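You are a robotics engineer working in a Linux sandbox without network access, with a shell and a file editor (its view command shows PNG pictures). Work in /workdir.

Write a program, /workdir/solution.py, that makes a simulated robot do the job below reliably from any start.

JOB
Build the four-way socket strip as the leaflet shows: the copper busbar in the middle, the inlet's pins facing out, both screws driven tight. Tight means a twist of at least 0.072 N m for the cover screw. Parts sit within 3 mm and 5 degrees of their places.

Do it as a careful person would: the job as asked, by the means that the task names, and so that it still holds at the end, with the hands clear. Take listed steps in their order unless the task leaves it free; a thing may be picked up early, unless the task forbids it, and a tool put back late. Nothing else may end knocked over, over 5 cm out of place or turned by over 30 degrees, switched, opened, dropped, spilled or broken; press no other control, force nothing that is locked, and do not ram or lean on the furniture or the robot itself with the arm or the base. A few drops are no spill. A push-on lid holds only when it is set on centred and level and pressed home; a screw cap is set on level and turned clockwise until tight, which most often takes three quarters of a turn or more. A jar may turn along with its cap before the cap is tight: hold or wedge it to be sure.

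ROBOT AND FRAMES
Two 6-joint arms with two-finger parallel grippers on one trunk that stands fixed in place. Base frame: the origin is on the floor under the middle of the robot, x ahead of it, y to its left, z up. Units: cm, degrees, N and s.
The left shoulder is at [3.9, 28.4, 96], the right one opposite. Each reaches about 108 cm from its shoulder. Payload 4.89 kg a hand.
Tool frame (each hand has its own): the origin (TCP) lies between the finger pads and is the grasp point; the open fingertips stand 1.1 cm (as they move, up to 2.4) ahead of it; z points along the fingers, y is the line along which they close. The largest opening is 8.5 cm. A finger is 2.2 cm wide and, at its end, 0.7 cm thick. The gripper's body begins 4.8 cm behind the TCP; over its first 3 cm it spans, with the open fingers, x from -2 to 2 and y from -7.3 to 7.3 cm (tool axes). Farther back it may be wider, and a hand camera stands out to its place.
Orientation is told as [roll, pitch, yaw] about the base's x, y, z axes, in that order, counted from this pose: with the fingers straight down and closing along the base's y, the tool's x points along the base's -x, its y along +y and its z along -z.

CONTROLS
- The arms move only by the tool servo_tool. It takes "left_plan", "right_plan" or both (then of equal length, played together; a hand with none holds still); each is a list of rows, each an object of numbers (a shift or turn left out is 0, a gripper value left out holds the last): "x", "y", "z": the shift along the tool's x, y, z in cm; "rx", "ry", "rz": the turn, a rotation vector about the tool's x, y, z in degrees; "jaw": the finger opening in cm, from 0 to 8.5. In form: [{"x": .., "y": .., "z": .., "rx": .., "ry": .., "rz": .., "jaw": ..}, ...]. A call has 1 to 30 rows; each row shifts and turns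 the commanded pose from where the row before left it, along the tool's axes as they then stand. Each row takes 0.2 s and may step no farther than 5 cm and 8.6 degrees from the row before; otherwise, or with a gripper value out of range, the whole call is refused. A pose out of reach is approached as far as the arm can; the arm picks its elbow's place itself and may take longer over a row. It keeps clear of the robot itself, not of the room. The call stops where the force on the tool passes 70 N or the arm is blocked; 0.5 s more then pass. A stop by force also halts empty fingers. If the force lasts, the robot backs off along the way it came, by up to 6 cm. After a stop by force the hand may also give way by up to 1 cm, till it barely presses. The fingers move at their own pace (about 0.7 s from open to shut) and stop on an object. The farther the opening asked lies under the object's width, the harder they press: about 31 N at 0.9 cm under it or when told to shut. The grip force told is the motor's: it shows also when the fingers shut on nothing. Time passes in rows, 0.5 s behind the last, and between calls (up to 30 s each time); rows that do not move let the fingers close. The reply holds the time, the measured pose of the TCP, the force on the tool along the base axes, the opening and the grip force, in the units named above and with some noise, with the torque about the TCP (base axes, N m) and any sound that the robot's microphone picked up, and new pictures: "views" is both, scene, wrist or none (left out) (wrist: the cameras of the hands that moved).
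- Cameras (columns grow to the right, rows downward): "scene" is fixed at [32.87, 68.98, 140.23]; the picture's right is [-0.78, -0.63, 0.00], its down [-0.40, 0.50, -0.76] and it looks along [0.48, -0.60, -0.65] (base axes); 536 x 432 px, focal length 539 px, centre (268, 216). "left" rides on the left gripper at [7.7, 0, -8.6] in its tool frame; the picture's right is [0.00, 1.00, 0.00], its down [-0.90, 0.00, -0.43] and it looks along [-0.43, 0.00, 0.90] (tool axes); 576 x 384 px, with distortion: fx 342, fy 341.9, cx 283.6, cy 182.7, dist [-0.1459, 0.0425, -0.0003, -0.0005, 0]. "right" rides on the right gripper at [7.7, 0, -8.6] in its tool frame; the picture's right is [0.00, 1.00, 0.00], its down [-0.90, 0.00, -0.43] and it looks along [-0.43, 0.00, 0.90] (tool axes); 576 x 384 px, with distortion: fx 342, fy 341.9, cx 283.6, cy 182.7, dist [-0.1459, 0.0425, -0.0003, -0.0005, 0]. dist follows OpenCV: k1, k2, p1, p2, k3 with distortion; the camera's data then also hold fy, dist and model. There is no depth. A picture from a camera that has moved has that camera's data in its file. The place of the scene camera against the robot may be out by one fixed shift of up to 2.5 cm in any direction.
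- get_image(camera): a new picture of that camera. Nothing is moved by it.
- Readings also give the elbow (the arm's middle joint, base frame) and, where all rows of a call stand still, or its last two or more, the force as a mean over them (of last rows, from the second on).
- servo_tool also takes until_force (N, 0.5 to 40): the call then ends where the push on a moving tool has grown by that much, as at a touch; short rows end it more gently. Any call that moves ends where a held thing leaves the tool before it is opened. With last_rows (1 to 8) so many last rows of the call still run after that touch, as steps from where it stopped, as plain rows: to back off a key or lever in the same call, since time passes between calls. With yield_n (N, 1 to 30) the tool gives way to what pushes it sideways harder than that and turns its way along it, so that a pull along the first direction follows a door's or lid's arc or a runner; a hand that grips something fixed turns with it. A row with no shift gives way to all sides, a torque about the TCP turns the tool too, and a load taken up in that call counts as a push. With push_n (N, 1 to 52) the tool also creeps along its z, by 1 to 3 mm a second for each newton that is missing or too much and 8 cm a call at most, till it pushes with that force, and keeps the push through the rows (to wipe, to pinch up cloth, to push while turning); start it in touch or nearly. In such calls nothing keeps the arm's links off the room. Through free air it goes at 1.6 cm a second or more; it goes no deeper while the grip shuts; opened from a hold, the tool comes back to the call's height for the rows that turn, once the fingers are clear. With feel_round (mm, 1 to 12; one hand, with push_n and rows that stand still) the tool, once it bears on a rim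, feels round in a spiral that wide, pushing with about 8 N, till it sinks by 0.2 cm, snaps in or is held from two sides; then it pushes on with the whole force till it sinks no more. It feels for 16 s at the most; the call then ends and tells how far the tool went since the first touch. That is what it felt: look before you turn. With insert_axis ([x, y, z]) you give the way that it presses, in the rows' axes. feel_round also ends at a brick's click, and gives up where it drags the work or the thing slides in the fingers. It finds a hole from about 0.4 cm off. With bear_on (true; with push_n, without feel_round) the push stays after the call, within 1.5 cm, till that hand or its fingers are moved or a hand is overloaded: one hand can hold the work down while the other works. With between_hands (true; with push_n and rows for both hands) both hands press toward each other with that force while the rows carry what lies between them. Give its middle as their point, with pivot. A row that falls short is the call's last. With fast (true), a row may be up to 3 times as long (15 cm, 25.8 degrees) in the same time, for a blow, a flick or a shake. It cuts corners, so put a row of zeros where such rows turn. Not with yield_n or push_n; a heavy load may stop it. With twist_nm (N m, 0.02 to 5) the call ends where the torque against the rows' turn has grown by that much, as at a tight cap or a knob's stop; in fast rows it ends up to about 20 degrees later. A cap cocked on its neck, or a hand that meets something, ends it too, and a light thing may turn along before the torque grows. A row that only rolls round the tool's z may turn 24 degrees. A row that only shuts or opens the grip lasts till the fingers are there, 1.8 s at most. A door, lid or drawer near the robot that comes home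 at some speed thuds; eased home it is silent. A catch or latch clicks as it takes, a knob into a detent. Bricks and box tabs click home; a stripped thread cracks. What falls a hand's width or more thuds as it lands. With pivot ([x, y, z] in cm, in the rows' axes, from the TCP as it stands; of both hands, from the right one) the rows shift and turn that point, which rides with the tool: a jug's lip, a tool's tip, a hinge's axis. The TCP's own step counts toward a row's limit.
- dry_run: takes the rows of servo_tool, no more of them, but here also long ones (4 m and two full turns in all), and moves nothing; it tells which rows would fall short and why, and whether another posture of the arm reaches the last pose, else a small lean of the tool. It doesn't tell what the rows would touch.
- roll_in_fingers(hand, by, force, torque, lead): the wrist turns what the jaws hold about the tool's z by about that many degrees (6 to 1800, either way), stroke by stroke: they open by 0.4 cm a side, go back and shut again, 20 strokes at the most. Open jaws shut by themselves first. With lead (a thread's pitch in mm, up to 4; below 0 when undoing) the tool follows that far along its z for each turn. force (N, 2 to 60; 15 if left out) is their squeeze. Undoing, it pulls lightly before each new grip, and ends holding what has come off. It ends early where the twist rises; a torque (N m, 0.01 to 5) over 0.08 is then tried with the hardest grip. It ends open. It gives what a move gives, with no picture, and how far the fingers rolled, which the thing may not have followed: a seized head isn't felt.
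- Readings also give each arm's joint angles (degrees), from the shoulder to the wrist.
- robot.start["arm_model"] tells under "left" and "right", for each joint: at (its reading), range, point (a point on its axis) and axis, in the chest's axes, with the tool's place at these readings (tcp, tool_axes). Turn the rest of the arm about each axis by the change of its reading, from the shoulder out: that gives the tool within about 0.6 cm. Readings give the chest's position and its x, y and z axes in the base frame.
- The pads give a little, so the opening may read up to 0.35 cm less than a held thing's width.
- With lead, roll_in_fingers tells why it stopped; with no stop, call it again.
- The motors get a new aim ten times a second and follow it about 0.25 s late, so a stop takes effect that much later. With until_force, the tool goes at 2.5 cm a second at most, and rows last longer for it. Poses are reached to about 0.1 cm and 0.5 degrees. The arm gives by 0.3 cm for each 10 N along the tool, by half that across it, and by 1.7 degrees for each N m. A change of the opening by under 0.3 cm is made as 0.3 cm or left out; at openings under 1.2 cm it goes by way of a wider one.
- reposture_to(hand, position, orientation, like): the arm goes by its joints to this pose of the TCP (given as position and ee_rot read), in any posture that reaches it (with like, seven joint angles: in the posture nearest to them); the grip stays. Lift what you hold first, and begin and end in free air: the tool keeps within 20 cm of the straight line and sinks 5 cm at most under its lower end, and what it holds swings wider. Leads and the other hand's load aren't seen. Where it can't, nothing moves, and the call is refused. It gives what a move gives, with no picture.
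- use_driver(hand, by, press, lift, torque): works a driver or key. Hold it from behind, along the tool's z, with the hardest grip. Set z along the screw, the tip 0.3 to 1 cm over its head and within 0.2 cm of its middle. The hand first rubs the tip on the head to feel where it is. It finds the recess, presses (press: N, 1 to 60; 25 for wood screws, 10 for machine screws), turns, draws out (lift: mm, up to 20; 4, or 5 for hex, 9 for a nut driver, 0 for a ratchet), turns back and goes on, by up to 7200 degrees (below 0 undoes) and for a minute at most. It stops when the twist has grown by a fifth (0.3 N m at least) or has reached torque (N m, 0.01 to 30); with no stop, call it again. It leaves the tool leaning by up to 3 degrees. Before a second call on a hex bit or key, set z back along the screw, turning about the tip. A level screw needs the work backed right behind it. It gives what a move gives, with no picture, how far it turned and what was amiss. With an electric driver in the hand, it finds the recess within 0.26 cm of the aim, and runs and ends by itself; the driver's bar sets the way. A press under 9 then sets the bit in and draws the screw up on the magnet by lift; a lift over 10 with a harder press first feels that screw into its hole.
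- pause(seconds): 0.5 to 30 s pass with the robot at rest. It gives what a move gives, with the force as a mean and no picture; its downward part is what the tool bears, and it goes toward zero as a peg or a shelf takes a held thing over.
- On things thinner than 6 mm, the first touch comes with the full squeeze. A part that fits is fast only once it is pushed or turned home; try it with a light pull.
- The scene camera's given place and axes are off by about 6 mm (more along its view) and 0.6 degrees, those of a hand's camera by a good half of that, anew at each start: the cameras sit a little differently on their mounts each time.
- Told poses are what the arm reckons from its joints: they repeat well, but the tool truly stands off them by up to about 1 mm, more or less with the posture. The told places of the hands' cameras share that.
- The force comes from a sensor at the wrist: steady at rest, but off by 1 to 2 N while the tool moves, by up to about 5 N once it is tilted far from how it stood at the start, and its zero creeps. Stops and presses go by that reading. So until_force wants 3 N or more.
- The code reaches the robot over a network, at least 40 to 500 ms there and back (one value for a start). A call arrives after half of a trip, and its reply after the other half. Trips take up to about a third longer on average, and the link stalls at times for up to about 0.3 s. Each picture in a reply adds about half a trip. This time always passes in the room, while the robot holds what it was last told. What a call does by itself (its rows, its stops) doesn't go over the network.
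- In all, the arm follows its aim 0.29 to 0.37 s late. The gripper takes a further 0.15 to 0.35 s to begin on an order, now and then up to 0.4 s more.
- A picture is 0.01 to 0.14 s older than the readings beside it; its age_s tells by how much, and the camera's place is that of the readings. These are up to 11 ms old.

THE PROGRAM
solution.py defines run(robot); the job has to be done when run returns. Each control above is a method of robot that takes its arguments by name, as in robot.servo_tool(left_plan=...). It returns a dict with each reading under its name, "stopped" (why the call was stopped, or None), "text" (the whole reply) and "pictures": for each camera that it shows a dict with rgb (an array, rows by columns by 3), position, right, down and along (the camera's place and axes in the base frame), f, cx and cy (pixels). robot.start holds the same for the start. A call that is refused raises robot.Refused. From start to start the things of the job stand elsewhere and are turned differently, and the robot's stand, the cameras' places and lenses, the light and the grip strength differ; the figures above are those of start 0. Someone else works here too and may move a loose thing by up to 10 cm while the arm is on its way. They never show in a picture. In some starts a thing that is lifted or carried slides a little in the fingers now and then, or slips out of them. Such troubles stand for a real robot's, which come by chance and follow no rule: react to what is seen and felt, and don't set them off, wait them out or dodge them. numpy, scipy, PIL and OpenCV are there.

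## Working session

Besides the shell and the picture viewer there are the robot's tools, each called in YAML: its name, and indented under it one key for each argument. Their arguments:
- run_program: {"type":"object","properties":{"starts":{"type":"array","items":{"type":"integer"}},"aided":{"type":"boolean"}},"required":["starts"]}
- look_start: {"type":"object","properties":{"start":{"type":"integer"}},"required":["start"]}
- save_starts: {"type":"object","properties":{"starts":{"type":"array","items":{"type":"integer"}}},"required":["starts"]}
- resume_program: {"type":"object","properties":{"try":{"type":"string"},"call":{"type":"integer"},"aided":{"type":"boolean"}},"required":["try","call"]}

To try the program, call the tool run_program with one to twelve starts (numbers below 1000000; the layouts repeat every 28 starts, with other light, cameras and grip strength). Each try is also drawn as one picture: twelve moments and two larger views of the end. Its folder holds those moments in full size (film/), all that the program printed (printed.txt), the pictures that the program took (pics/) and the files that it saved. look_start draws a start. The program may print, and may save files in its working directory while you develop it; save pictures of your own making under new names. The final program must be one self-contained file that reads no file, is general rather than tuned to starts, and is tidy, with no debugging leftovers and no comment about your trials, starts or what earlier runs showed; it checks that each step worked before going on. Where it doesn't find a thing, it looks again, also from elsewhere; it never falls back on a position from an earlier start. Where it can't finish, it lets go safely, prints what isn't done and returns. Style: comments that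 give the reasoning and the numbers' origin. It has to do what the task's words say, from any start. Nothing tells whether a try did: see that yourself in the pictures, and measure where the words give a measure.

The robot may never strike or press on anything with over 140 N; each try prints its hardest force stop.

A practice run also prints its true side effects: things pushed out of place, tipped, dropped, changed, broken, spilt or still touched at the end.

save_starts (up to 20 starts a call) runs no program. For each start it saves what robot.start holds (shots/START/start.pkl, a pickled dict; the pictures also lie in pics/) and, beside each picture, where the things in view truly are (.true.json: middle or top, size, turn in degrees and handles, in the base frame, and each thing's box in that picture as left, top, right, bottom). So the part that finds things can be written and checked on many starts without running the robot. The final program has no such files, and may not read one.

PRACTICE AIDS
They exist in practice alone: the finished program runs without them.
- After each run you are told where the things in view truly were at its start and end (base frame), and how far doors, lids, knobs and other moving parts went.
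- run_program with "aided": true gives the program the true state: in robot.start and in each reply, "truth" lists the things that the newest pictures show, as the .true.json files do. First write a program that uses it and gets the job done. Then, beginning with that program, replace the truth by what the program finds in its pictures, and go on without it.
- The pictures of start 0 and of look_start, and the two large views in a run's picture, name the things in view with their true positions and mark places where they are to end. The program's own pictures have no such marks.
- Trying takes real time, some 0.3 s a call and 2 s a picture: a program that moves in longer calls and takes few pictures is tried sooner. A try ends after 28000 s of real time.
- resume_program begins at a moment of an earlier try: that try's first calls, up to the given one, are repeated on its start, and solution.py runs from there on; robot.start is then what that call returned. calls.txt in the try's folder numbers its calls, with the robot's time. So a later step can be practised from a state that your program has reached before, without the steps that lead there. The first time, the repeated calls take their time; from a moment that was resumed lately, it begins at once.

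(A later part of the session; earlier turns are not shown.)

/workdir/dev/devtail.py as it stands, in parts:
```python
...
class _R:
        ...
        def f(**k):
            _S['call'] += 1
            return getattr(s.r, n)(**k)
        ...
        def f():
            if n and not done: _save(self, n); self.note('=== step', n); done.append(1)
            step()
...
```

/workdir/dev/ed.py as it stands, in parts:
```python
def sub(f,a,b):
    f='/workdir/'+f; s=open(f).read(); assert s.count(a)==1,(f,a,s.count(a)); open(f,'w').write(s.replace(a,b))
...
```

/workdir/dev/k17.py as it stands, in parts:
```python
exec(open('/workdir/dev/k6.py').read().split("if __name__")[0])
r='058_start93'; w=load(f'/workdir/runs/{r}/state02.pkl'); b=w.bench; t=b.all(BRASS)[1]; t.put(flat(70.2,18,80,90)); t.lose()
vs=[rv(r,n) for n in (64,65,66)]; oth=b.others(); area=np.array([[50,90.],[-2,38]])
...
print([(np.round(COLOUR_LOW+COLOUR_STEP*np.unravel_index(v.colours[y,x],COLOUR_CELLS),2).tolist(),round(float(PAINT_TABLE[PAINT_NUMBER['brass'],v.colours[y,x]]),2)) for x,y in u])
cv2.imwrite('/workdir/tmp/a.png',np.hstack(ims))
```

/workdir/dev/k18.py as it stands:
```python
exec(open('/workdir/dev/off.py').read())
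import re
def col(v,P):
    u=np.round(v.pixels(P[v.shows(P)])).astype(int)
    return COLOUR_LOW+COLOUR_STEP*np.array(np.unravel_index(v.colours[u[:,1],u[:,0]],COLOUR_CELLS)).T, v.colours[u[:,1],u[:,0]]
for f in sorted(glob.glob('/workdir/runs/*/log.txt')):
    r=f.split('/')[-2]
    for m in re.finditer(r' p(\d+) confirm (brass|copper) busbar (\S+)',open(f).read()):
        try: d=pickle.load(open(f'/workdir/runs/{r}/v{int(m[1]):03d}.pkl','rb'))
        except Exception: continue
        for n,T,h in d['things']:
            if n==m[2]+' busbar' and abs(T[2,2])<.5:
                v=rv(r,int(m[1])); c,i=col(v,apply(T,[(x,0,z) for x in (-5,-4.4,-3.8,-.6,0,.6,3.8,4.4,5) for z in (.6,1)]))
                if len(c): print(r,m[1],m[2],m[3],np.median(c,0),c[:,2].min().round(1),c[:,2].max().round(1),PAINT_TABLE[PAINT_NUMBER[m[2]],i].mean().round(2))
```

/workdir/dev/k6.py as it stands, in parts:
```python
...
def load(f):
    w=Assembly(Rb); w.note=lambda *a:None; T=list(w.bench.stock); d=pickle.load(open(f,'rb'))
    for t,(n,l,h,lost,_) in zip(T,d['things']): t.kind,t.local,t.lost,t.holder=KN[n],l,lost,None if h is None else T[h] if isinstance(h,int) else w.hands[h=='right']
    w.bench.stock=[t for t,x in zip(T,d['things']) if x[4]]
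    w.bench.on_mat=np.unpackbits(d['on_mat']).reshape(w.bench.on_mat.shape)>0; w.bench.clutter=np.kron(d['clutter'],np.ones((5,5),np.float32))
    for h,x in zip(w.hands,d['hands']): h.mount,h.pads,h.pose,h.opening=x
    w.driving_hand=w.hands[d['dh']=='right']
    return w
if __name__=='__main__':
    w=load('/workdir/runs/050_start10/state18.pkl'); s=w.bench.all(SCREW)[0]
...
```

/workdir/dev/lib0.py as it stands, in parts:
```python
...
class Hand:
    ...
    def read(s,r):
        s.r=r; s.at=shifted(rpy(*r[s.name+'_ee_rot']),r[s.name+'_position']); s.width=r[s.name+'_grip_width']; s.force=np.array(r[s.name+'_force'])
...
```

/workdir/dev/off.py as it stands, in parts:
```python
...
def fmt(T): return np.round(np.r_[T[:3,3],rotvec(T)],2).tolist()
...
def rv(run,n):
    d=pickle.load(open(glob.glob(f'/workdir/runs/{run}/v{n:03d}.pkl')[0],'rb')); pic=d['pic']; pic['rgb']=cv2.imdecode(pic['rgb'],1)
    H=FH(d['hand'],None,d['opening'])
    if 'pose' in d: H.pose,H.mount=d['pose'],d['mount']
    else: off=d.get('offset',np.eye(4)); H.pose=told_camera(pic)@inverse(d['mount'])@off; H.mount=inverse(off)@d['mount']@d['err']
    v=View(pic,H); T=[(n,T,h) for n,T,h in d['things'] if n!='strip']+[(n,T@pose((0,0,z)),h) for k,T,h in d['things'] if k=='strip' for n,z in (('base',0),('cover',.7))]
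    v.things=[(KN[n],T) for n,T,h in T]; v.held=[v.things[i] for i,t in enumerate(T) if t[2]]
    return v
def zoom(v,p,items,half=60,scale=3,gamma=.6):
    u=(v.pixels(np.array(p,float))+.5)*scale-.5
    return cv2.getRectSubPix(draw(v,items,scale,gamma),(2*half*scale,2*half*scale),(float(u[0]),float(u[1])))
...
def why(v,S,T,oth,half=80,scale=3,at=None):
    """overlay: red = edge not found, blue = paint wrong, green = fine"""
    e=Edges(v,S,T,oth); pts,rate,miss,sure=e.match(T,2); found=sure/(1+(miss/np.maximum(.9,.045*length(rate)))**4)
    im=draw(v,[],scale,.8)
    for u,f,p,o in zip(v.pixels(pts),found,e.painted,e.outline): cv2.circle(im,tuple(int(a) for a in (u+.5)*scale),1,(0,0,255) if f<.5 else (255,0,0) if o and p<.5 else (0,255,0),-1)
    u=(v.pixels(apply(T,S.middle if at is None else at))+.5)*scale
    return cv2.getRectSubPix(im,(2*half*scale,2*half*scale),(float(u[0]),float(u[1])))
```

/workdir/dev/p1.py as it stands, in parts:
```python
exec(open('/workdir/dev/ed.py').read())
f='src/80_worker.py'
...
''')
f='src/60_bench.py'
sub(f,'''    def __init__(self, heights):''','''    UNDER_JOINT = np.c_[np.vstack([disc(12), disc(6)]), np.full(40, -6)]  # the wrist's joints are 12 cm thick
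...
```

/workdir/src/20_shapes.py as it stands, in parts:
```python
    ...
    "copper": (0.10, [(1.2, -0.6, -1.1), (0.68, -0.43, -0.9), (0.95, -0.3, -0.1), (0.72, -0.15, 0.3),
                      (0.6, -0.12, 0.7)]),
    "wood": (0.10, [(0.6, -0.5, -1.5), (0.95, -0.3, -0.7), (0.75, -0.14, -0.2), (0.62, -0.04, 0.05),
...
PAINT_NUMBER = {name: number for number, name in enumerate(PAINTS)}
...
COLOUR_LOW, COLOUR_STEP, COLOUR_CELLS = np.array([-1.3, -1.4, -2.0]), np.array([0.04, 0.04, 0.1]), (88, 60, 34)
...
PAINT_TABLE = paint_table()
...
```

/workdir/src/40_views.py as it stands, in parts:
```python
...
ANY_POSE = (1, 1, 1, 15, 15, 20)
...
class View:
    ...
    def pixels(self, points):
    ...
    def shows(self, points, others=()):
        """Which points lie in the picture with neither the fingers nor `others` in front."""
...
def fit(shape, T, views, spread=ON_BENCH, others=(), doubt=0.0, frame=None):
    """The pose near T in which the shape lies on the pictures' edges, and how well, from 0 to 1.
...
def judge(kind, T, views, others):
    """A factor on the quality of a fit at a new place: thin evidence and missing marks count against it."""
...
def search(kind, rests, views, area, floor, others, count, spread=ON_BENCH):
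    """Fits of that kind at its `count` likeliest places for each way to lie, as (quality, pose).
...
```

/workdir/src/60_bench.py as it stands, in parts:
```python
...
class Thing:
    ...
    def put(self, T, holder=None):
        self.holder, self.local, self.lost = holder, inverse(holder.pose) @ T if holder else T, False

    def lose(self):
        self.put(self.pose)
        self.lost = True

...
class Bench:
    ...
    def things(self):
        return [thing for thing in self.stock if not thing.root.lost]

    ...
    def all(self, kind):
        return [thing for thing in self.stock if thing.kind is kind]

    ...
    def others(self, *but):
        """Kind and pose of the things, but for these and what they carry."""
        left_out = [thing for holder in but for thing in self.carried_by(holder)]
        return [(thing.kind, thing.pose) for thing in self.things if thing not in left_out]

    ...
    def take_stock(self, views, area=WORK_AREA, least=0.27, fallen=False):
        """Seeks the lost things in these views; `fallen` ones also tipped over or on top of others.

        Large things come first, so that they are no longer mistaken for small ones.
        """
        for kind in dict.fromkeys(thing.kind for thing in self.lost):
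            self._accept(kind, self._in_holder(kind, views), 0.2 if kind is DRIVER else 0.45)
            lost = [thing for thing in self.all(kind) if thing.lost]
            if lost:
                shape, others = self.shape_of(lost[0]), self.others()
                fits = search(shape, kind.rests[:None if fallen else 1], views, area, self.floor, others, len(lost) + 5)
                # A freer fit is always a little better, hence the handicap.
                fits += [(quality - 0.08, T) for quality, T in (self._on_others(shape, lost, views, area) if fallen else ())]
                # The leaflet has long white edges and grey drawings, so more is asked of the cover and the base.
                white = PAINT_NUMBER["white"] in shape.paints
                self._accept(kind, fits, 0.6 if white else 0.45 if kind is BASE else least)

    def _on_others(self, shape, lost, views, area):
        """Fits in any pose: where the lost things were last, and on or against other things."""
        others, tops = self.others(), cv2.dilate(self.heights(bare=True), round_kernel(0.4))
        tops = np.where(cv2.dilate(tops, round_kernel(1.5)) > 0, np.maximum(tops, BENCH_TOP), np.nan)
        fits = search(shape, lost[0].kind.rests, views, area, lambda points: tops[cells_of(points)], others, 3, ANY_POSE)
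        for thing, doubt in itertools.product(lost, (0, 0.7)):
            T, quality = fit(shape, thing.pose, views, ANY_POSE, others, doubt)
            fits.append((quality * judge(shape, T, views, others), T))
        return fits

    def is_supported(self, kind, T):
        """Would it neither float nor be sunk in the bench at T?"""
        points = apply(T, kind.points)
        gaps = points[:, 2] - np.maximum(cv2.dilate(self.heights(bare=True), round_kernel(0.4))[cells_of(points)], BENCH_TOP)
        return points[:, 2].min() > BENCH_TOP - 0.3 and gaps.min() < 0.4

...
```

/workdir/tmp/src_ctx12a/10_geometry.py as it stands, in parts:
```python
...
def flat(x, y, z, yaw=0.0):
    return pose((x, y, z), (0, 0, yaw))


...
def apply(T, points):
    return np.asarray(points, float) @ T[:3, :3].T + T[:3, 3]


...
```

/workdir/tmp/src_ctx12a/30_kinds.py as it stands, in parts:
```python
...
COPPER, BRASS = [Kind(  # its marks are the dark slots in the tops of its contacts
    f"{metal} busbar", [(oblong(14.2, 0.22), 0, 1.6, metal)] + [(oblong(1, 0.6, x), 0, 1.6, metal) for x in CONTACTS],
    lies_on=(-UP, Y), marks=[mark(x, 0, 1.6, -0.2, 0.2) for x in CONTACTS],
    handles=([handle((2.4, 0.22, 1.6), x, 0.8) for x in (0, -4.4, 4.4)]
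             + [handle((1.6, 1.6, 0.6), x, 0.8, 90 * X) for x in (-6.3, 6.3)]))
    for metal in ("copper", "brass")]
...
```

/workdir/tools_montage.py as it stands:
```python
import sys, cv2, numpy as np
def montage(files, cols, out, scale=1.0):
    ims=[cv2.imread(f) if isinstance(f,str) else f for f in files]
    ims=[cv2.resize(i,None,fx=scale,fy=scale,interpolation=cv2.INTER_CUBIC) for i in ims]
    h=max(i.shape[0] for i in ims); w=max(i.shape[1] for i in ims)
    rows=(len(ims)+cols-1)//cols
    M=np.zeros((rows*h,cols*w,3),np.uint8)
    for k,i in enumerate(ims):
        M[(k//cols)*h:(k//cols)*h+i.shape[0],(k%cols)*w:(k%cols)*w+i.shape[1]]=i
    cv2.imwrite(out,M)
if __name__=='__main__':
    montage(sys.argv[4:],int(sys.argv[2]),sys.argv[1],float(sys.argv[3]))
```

run_program:
  starts: [93,81,99]
  aided: true

```text
start 93: the program ran to its end; ended at 446 s after 139 calls; force stops 0; side effects: none; picture: runs/059_start93/film.png
truly, at the start (base frame, cm): strip base middle [74.6, -8.1, 75.7], turned -92.0 degrees; brass busbar middle [66.6, 23.5, 75.2], turned -85.0 degrees; copper busbar middle [82.1, 14.6, 74.8], turned 33.0 degrees; brass busbar middle [70.2, 23.8, 75.2], turned -85.0 degrees; socket insert middle [64.6, 4.9, 75.1], turned 34.0 degrees; safety shutter middle [59.1, -19.0, 74.5], turned -175.0 degrees; socket insert middle [90.3, 38.4, 75.1], turned -6.0 degrees; safety shutter middle [99.3, -30.3, 74.5], turned -120.0 degrees; socket insert middle [59.7, 18.0, 75.1], turned 1.0 degrees; safety shutter middle [80.3, -28.9, 74.5], turned 93.0 degrees; socket insert middle [82.1, 25.7, 75.1], turned -164.0 degrees; safety shutter middle [63.0, -36.8, 74.5], turned -122.0 degrees; power inlet middle [71.6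, -29.2, 75.2], turned -159.0 degrees; overload cutout middle [65.8, -46.6, 75.8], turned 161.0 degrees; surge block middle [72.8, -41.9, 75.1], turned 57.0 degrees; rocker unit middle [58.8, -31.0, 75.9], turned -166.0 degrees
truly, at the end (base frame, cm): strip base middle [74.6, -8.1, 75.7], turned -92.0 degrees; copper busbar middle [74.5, -12.9, 75.2], turned 88.0 degrees; safety shutter middle [59.1, -19.0, 74.5], turned -175.0 degrees; socket insert middle [90.3, 38.4, 75.1], turned -6.0 degrees; safety shutter middle [99.3, -30.3, 74.5], turned -120.0 degrees; socket insert middle [59.7, 18.0, 75.1], turned 1.0 degrees; safety shutter middle [80.3, -28.9, 74.5], turned 93.0 degrees; safety shutter middle [63.0, -36.8, 74.5], turned -122.0 degrees; power inlet middle [71.6, -29.2, 75.2], turned -159.0 degrees; overload cutout middle [65.8, -46.6, 75.8], turned 161.0 degrees; surge block middle [72.8, -41.9, 75.1], turned 57.0 degrees; rocker unit middle [58.8, -31.0, 75.9], turned -166.0 degrees; pilot lens middle [86.8, -41.8, 75.8], turned 140.0 degrees; strip cover middle [87.3, -7.0, 75.5], turned -90.0 degrees
end 445.5 139 40

start 81: the program ran to its end; ended at 354 s after 119 calls; force stops 0; side effects: none; picture: runs/059_start81/film.png
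truly, at the start (base frame, cm): strip base middle [76.8, -6.2, 75.7], turned -90.0 degrees; brass busbar middle [61.4, 28.2, 74.8], turned -89.0 degrees; copper busbar middle [85.7, 13.7, 74.8], turned -9.0 degrees; brass busbar middle [68.8, 24.0, 75.2], turned -90.0 degrees; socket insert middle [77.9, 35.9, 75.1], turned 83.0 degrees; safety shutter middle [67.9, 1.7, 74.5], turned 168.0 degrees; socket insert middle [66.8, 9.4, 75.1], turned 111.0 degrees; safety shutter middle [69.4, -12.6, 74.5], turned -103.0 degrees; socket insert middle [97.4, 38.3, 75.1], turned 29.0 degrees; safety shutter middle [65.0, -25.7, 74.5], turned -6.0 degrees; socket insert middle [93.1, 19.2, 75.1], turned 179.0 degrees; safety shutter middle [67.7, -34.3, 74.5], turned -115.0 degrees; power inlet middle [71.1, -29.3, 75.2], turned 20.0 degrees; overload cutout middle [58.4, -23.7, 75.8], turned -146.0 degrees; surge block middle [78.6, -27.2, 75.1], turned -175.0 degrees; rocker unit middle [69.3, -18.4, 75.9], turned 124.0 degrees
truly, at the end (base frame, cm): strip base middle [76.8, -6.2, 75.7], turned -90.0 degrees; brass busbar middle [61.4, 28.2, 74.8], turned -89.0 degrees; copper busbar middle [76.8, -11.0, 75.2], turned -91.0 degrees; brass busbar middle [68.8, 24.0, 75.2], turned -90.0 degrees; socket insert middle [77.9, 35.9, 75.1], turned 83.0 degrees; safety shutter middle [67.9, 1.7, 74.5], turned 168.0 degrees; socket insert middle [66.8, 9.4, 75.1], turned 111.0 degrees; safety shutter middle [69.4, -12.6, 74.5], turned -103.0 degrees; socket insert middle [97.4, 38.3, 75.1], turned 29.0 degrees; safety shutter middle [65.0, -25.7, 74.5], turned -6.0 degrees; socket insert middle [93.1, 19.2, 75.1], turned 179.0 degrees; safety shutter middle [67.7, -34.3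, 74.5], turned -115.0 degrees; power inlet middle [71.1, -29.3, 75.2], turned 20.0 degrees; overload cutout middle [58.4, -23.7, 75.8], turned -146.0 degrees; surge block middle [78.6, -27.2, 75.1], turned -175.0 degrees; rocker unit middle [69.3, -18.4, 75.9], turned 124.0 degrees
end 354.1 119 36

start 99: the program ran to its end; ended at 349 s after 118 calls; force stops 0; side effects: none; picture: runs/059_start99/film.png
truly, at the start (base frame, cm): strip base middle [79.5, -7.5, 75.7], turned -88.0 degrees; brass busbar middle [72.9, 25.6, 75.2], turned -99.0 degrees; copper busbar middle [92.5, 34.2, 74.8], turned 66.0 degrees; brass busbar middle [76.4, 25.1, 75.2], turned -99.0 degrees; socket insert middle [62.5, 24.5, 75.1], turned -91.0 degrees; safety shutter middle [65.9, -3.2, 74.5], turned 77.0 degrees; socket insert middle [84.4, 42.5, 75.1], turned 123.0 degrees; safety shutter middle [70.0, -26.4, 74.5], turned 166.0 degrees; socket insert middle [67.9, 10.1, 75.1], turned -175.0 degrees; safety shutter middle [60.6, -4.2, 74.5], turned 72.0 degrees; socket insert middle [67.6, -11.9, 75.1], turned -139.0 degrees; safety shutter middle [78.2, -36.4, 74.5], turned -82.0 degrees; power inlet middle [75.5, -44.9, 75.2], turned -81.0 degrees; overload cutout middle [94.2, -20.7, 75.8], turned 28.0 degrees; surge block middle [70.7, -20.8, 75.1], turned -62.0 degrees; rocker unit middle [66.0, -36.7, 75.9], turned -104.0 degrees
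truly, at the end (base frame, cm): 
end 348.7 118 35
```

```bash
cd /workdir && export OMP_NUM_THREADS=1 OPENBLAS_NUM_THREADS=1 && python3 dev/k18.py | grep 059; for s in 93 81 99; do grep "missing\|looked\|SETB\|offered" runs/059_start$s/log.txt | cut -c1-140; done; python3 - <<'E'
exec(open('/workdir/dev/off.py').read())
import re
for s in (93,81,99):
    r=f'059_start{s}'; m=re.search(r' p(\d+) looked for copper busbar \S+ \(',open(f'runs/{r}/log.txt').read()); n=int(m[1])
    T=[T for k,T in rv(r,n+1).things if k is COPPER][0]
    for k in (n-2,n-1,n):
        v=rv(r,k); P=apply(T,[(x,0,.8) for x in (-6.6,-4.4,-2.2,0,2.2,4.4,6.6)]); u=np.round(v.pixels(P[v.shows(P)])).astype(int); i=v.colours[u[:,1],u[:,0]]
        c=COLOUR_LOW+COLOUR_STEP*np.array(np.unravel_index(i,COLOUR_CELLS)).T; print(s,k,c[np.argsort(c[:,2])][[0,len(c)//2,-1]].round(2).tolist(),PAINT_TABLE[PAINT_NUMBER['copper'],i].mean().round(2))
E
```

```text
059_start81 25 copper 0.48 [ 0.86 -0.32  0.7 ] 0.7 0.8 0.08
059_start93 25 copper 0.44 [ 0.84 -0.32  0.8 ] 0.7 0.8 0.09
059_start93 29 copper 0.43 [ 0.86 -0.32  0.7 ] 0.6 0.7 0.08
059_start99 25 copper 0.62 [ 0.9  -0.32  0.3 ] 0.1 0.6 0.51
135s c43 p20 missing []
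191s c54 p21 SETBACK tipped
213s c61 p24 looked for copper busbar 0.42 ('0.52', '[86.00 31.03 74.30 | -0.1 -127.3 127.3]') []
235s c68 p25 SETBACK stopped in row 6 (left hand): the held thing left the tool; the commanded pose is now the measured one
258s c76 p28 looked for copper busbar 0.42 ('0.51', '[86.06 29.41 74.30 | -90.0 0.5 -0.5]') []
295s c87 p30 offered 0.82 [-0.04 0.24 -0.05 | 0.0 -0.0 -2.0] 0.15
321s c94 p31 offered 0.46 [-0.04 -0.01 -0.07 | 0.0 -0.0 0.3] 0.64
369s c110 p34 looked for copper busbar 0.30 ('0.51', '[67.01 -8.91 74.00 | 0.0 -0.0 89.7]') []
121s c43 p20 missing []
174s c54 p21 SETBACK tipped
195s c61 p24 looked for copper busbar 0.42 ('0.54', '[86.01 28.45 74.30 | -1.4 126.6 -126.6]') []
227s c72 p26 offered 0.56 [0.05 -0.07 -0.09 | 0.0 0.0 -0.3] 0.20
250s c79 p27 offered 0.65 [-0.11 -0.01 -0.09 | -0.0 0.0 0.1] 0.68
295s c95 p30 looked for copper busbar 0.30 ('0.64', '[62.12 -2.99 74.00 | -0.0 -0.0 89.9]') []
125s c43 p20 missing []
178s c54 p21 SETBACK tipped
200s c61 p24 looked for copper busbar 0.42 ('0.51', '[89.00 47.49 74.30 | -90.0 0.1 -0.1]') []
236s c73 p26 offered 0.52 [-0.01 0.01 -0.02 | -0.0 -0.0 0.0] 0.27
279s c89 p29 looked for copper busbar 0.30 ('0.55', '[62.02 7.99 73.83 | -0.4 -0.2 90.2]') []
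93 22 [[0.9, -0.32, 0.3], [0.86, -0.32, 0.5], [0.78, -0.28, 0.8]] 0.2
93 23 [[0.86, -0.28, 0.4], [0.82, -0.28, 0.7], [0.78, -0.28, 0.8]] 0.17
93 24 [[0.82, -0.28, 0.6], [0.74, -0.2, 0.7], [0.62, -0.16, 0.9]] 0.35
81 22 [[0.9, -0.24, 0.0], [0.94, -0.28, 0.1], [0.9, -0.32, 0.3]] 0.87
81 23 [[0.86, -0.28, 0.4], [0.86, -0.32, 0.5], [0.86, -0.32, 0.6]] 0.17
81 24 [[0.82, -0.28, 0.4], [0.74, -0.28, 0.6], [0.54, -0.16, 0.8]] 0.5
99 22 [[0.66, -0.28, 0.5], [0.62, -0.24, 0.7], [0.42, -0.12, 0.8]] 0.69
99 23 [[0.82, -0.28, 0.4], [0.82, -0.28, 0.6], [0.7, -0.2, 0.7]] 0.36
99 24 [[0.9, -0.32, 0.3], [0.82, -0.32, 0.5], [0.66, -0.2, 0.7]] 0.33
```

```bash
cd /workdir && export OMP_NUM_THREADS=1 OPENBLAS_NUM_THREADS=1 && python3 - <<'E'
exec(open('/workdir/dev/ed.py').read())
sub('src/20_shapes.py','''                      (0.6, -0.12, 0.7)]),''','''                      (0.55, -0.12, 0.9), (0.84, -0.32, 0.8), (0.9, -0.32, 0.2)]),''')
sub('src/60_bench.py','''                # A freer fit is always a little better, hence the handicap.
                fits += [(quality - 0.08, T) for quality, T in (self._on_others(shape, lost, views, area) if fallen else ())]
''','''                if fallen:  # a freer fit is always a little better, hence the handicap
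                    best = [T for _, T in sorted(fits, key=lambda found: -found[0])[:3]]
                    fits += [(quality - 0.08, T) for quality, T in self._on_others(shape, lost, best, views, area)]
''')
sub('src/60_bench.py','''    def _on_others(self, shape, lost, views, area):
        """Fits in any pose: where the lost things were last, and on or against other things."""
''','''    def _on_others(self, shape, lost, guesses, views, area):
        """Fits in any pose: on or against other things, where the lost things were last, and near the guesses."""
''')
sub('src/60_bench.py','''        for thing, doubt in itertools.product(lost, (0, 0.7)):
            T, quality = fit(shape, thing.pose, views, ANY_POSE, others, doubt)
''','''        for guess, doubt in itertools.product([thing.pose for thing in lost] + guesses, (0, 0.7)):
            T, quality = fit(shape, guess, views, ANY_POSE, others, doubt)
''')
E
cat > dev/k19.py <<'E'
exec(open('/workdir/dev/k6.py').read().split("if __name__")[0])
ims=[]
for r,st,k,idx,ns,p in (('058_start93',2,BRASS,1,(64,65,66),(70.2,18)),('058_start87',1,BRASS,0,(36,37,38),(77,-24)),('058_start87',1,BRASS,0,(109,110,111),(77,-24)),('059_start93',3,COPPER,0,(22,23,24),(86,28))):
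    w=load(f'/workdir/runs/{r}/state{st:02d}.pkl'); b=w.bench; t=b.all(k)[idx]; t.put(flat(*p,80,90)); t.lose()
    vs=[rv(r,n) for n in ns]; b.take_stock(vs,np.array(p)[:,None]+[-20.,20],.42,True)
    print(r,t.lost or (round(t.quality,2),fmt(t.pose))); ims.append(why(vs[1],k,t.pose,b.others(t),130,1.5) if 0 else zoom(vs[1],t.middle,[(k,t.pose)],100,2))
cv2.imwrite('/workdir/tmp/a.png',np.hstack(ims))
E
python3 dev/k19.py
```

```text
058_start93 True
058_start87 (np.float64(0.5), [78.94, -27.06, 75.42, -80.46, -36.42, 38.83])
058_start87 True
059_start93 (np.float64(0.58), [86.02, 31.03, 74.03, 0.16, -116.29, 137.2])
```

View /workdir/tmp/a.png

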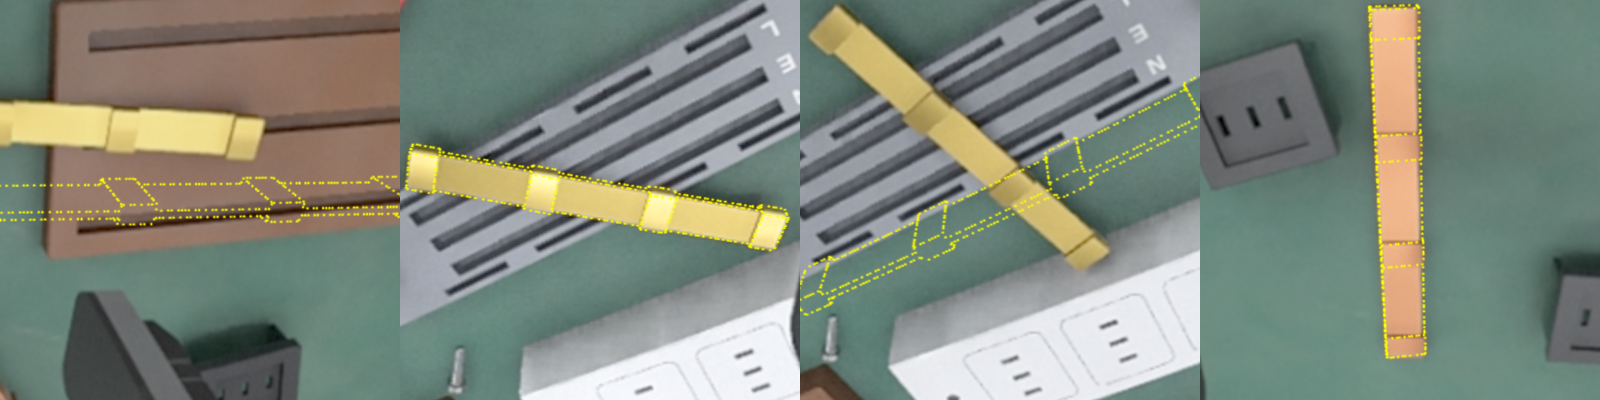

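```bash
cd /workdir && export OMP_NUM_THREADS=1 OPENBLAS_NUM_THREADS=1 && cat > dev/k20.py <<'E'
exec(open('/workdir/dev/k6.py').read().split("if __name__")[0])
ims=[]
for r,st,k,idx,ns,p in (('058_start93',2,BRASS,1,(64,65,66),(70.2,18)),('058_start87',1,BRASS,0,(109,110,111),(77,-24))):
    w=load(f'/workdir/runs/{r}/state{st:02d}.pkl'); b=w.bench; t=b.all(k)[idx]; t.put(flat(*p,80,90)); t.lose()
    vs=[rv(r,n) for n in ns]; ac=b._accept
    def acc(kind,fits,least):
        for q,T in sorted(fits,key=lambda f:-f[0])[:5]: print(round(q,2),fmt(T),b.is_supported(kind,T),round(judge(kind,T,vs,b.others()),2),round(fit(k,T,vs,ANY_POSE,b.others(),0)[1],2))
        print(); acc.T=max(fits,key=lambda f:f[0])[1]
    b._accept=acc; b.take_stock(vs,np.array(p)[:,None]+[-20.,20],.42,True)
    ims+=[why(v,k,acc.T,b.others(t),100,2) for v in vs[:2]]
cv2.imwrite('/workdir/tmp/a.png',np.hstack(ims))
E
python3 dev/k20.py
```

```text
0.2 [69.33, 24.27, 74.4, 0.0, -0.0, 101.39] True 0.52 0.19

0.4 [70.76, 15.7, 74.35, -40.07, -48.26, 77.73] False 0.9 0.68
0.37 [69.4, 16.62, 75.14, -60.74, 70.01, -67.11] True 0.9 0.5
0.36 [70.99, 16.58, 75.25, -67.67, -74.28, 61.63] True 0.9 0.49
0.35 [69.48, 24.39, 76.09, -64.7, 73.87, -63.56] True 0.88 0.53
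0.34 [71.06, 24.38, 76.06, -63.12, -71.37, 64.32] True 0.88 0.52

Traceback (most recent call last):
  File "/workdir/dev/k20.py", line 9, in <module>
    b._accept=acc; b.take_stock(vs,np.array(p)[:,None]+[-20.,20],.42,True)
                   ~~~~~~~~~~~~^^^^^^^^^^^^^^^^^^^^^^^^^^^^^^^^^^^^^^^^^^^
  File "/workdir/src/60_bench.py", line 205, in take_stock
    self._accept(kind, self._in_holder(kind, views), 0.2 if kind is DRIVER else 0.45)
    ~~~~~~~~~~~~^^^^^^^^^^^^^^^^^^^^^^^^^^^^^^^^^^^^^^^^^^^^^^^^^^^^^^^^^^^^^^^^^^^^^
  File "/workdir/dev/k20.py", line 8, in acc
    print(); acc.T=max(fits,key=lambda f:f[0])[1]
                   ~~~^^^^^^^^^^^^^^^^^^^^^^^^
ValueError: max() iterable argument is empty
```

View /workdir/tmp/a.png

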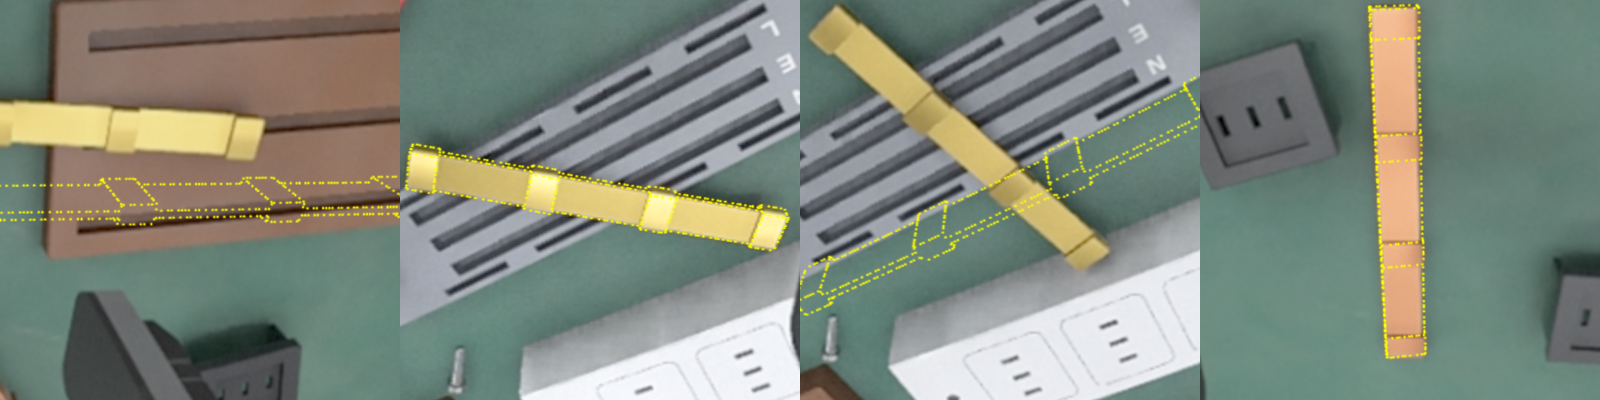

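```bash
cd /workdir; wc -l src/*.py; cat dev/build.sh; cat dev/k19.py; cat dev/k20.py; ls runs | tail -20
```

```text
   100 src/10_geometry.py
   144 src/20_shapes.py
   126 src/30_kinds.py
   373 src/40_views.py
   178 src/50_hands.py
   259 src/60_bench.py
   107 src/70_grasps.py
   361 src/80_worker.py
   387 src/90_job.py
  2035 total
#!/bin/bash
# dev/build.sh [run step]: builds solution.py with dev logging; with arguments, for resuming at that step
cd /workdir; cat src/*.py dev/devtail.py > solution.py
if [ -n "$1" ]; then sed -i "s/^RESUME = None/RESUME = ('$1', $2)/" solution.py; grep "=== step $2\$" runs/$1/log.txt; fi
if [ -n "$3" ]; then sed -i "s/^STOP = 99/STOP = $3/" solution.py; fi
if [ -n "$SKIP" ]; then sed -i "s/^SKIP = ()/SKIP = $SKIP/" solution.py; fi
if [ -n "$EXP" ]; then sed -i "/^#EXP/r $EXP" solution.py; fi
python3 -m py_compile solution.py; date
exec(open('/workdir/dev/k6.py').read().split("if __name__")[0])
ims=[]
for r,st,k,idx,ns,p in (('058_start93',2,BRASS,1,(64,65,66),(70.2,18)),('058_start87',1,BRASS,0,(36,37,38),(77,-24)),('058_start87',1,BRASS,0,(109,110,111),(77,-24)),('059_start93',3,COPPER,0,(22,23,24),(86,28))):
    w=load(f'/workdir/runs/{r}/state{st:02d}.pkl'); b=w.bench; t=b.all(k)[idx]; t.put(flat(*p,80,90)); t.lose()
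    vs=[rv(r,n) for n in ns]; b.take_stock(vs,np.array(p)[:,None]+[-20.,20],.42,True)
    print(r,t.lost or (round(t.quality,2),fmt(t.pose))); ims.append(why(vs[1],k,t.pose,b.others(t),130,1.5) if 0 else zoom(vs[1],t.middle,[(k,t.pose)],100,2))
cv2.imwrite('/workdir/tmp/a.png',np.hstack(ims))
exec(open('/workdir/dev/k6.py').read().split("if __name__")[0])
ims=[]
for r,st,k,idx,ns,p in (('058_start93',2,BRASS,1,(64,65,66),(70.2,18)),('058_start87',1,BRASS,0,(109,110,111),(77,-24))):
    w=load(f'/workdir/runs/{r}/state{st:02d}.pkl'); b=w.bench; t=b.all(k)[idx]; t.put(flat(*p,80,90)); t.lose()
    vs=[rv(r,n) for n in ns]; ac=b._accept
    def acc(kind,fits,least):
        for q,T in sorted(fits,key=lambda f:-f[0])[:5]: print(round(q,2),fmt(T),b.is_supported(kind,T),round(judge(kind,T,vs,b.others()),2),round(fit(k,T,vs,ANY_POSE,b.others(),0)[1],2))
        print(); acc.T=max(fits,key=lambda f:f[0])[1]
    b._accept=acc; b.take_stock(vs,np.array(p)[:,None]+[-20.,20],.42,True)
    ims+=[why(v,k,acc.T,b.others(t),100,2) for v in vs[:2]]
cv2.imwrite('/workdir/tmp/a.png',np.hstack(ims))
051_start76
051_start81
052_start39
053_start39
057_start39
058_start100
058_start111
058_start54
058_start81
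058_start84
058_start85
058_start86
058_start87
058_start89
058_start91
058_start93
058_start99
059_start81
059_start93
059_start99
```

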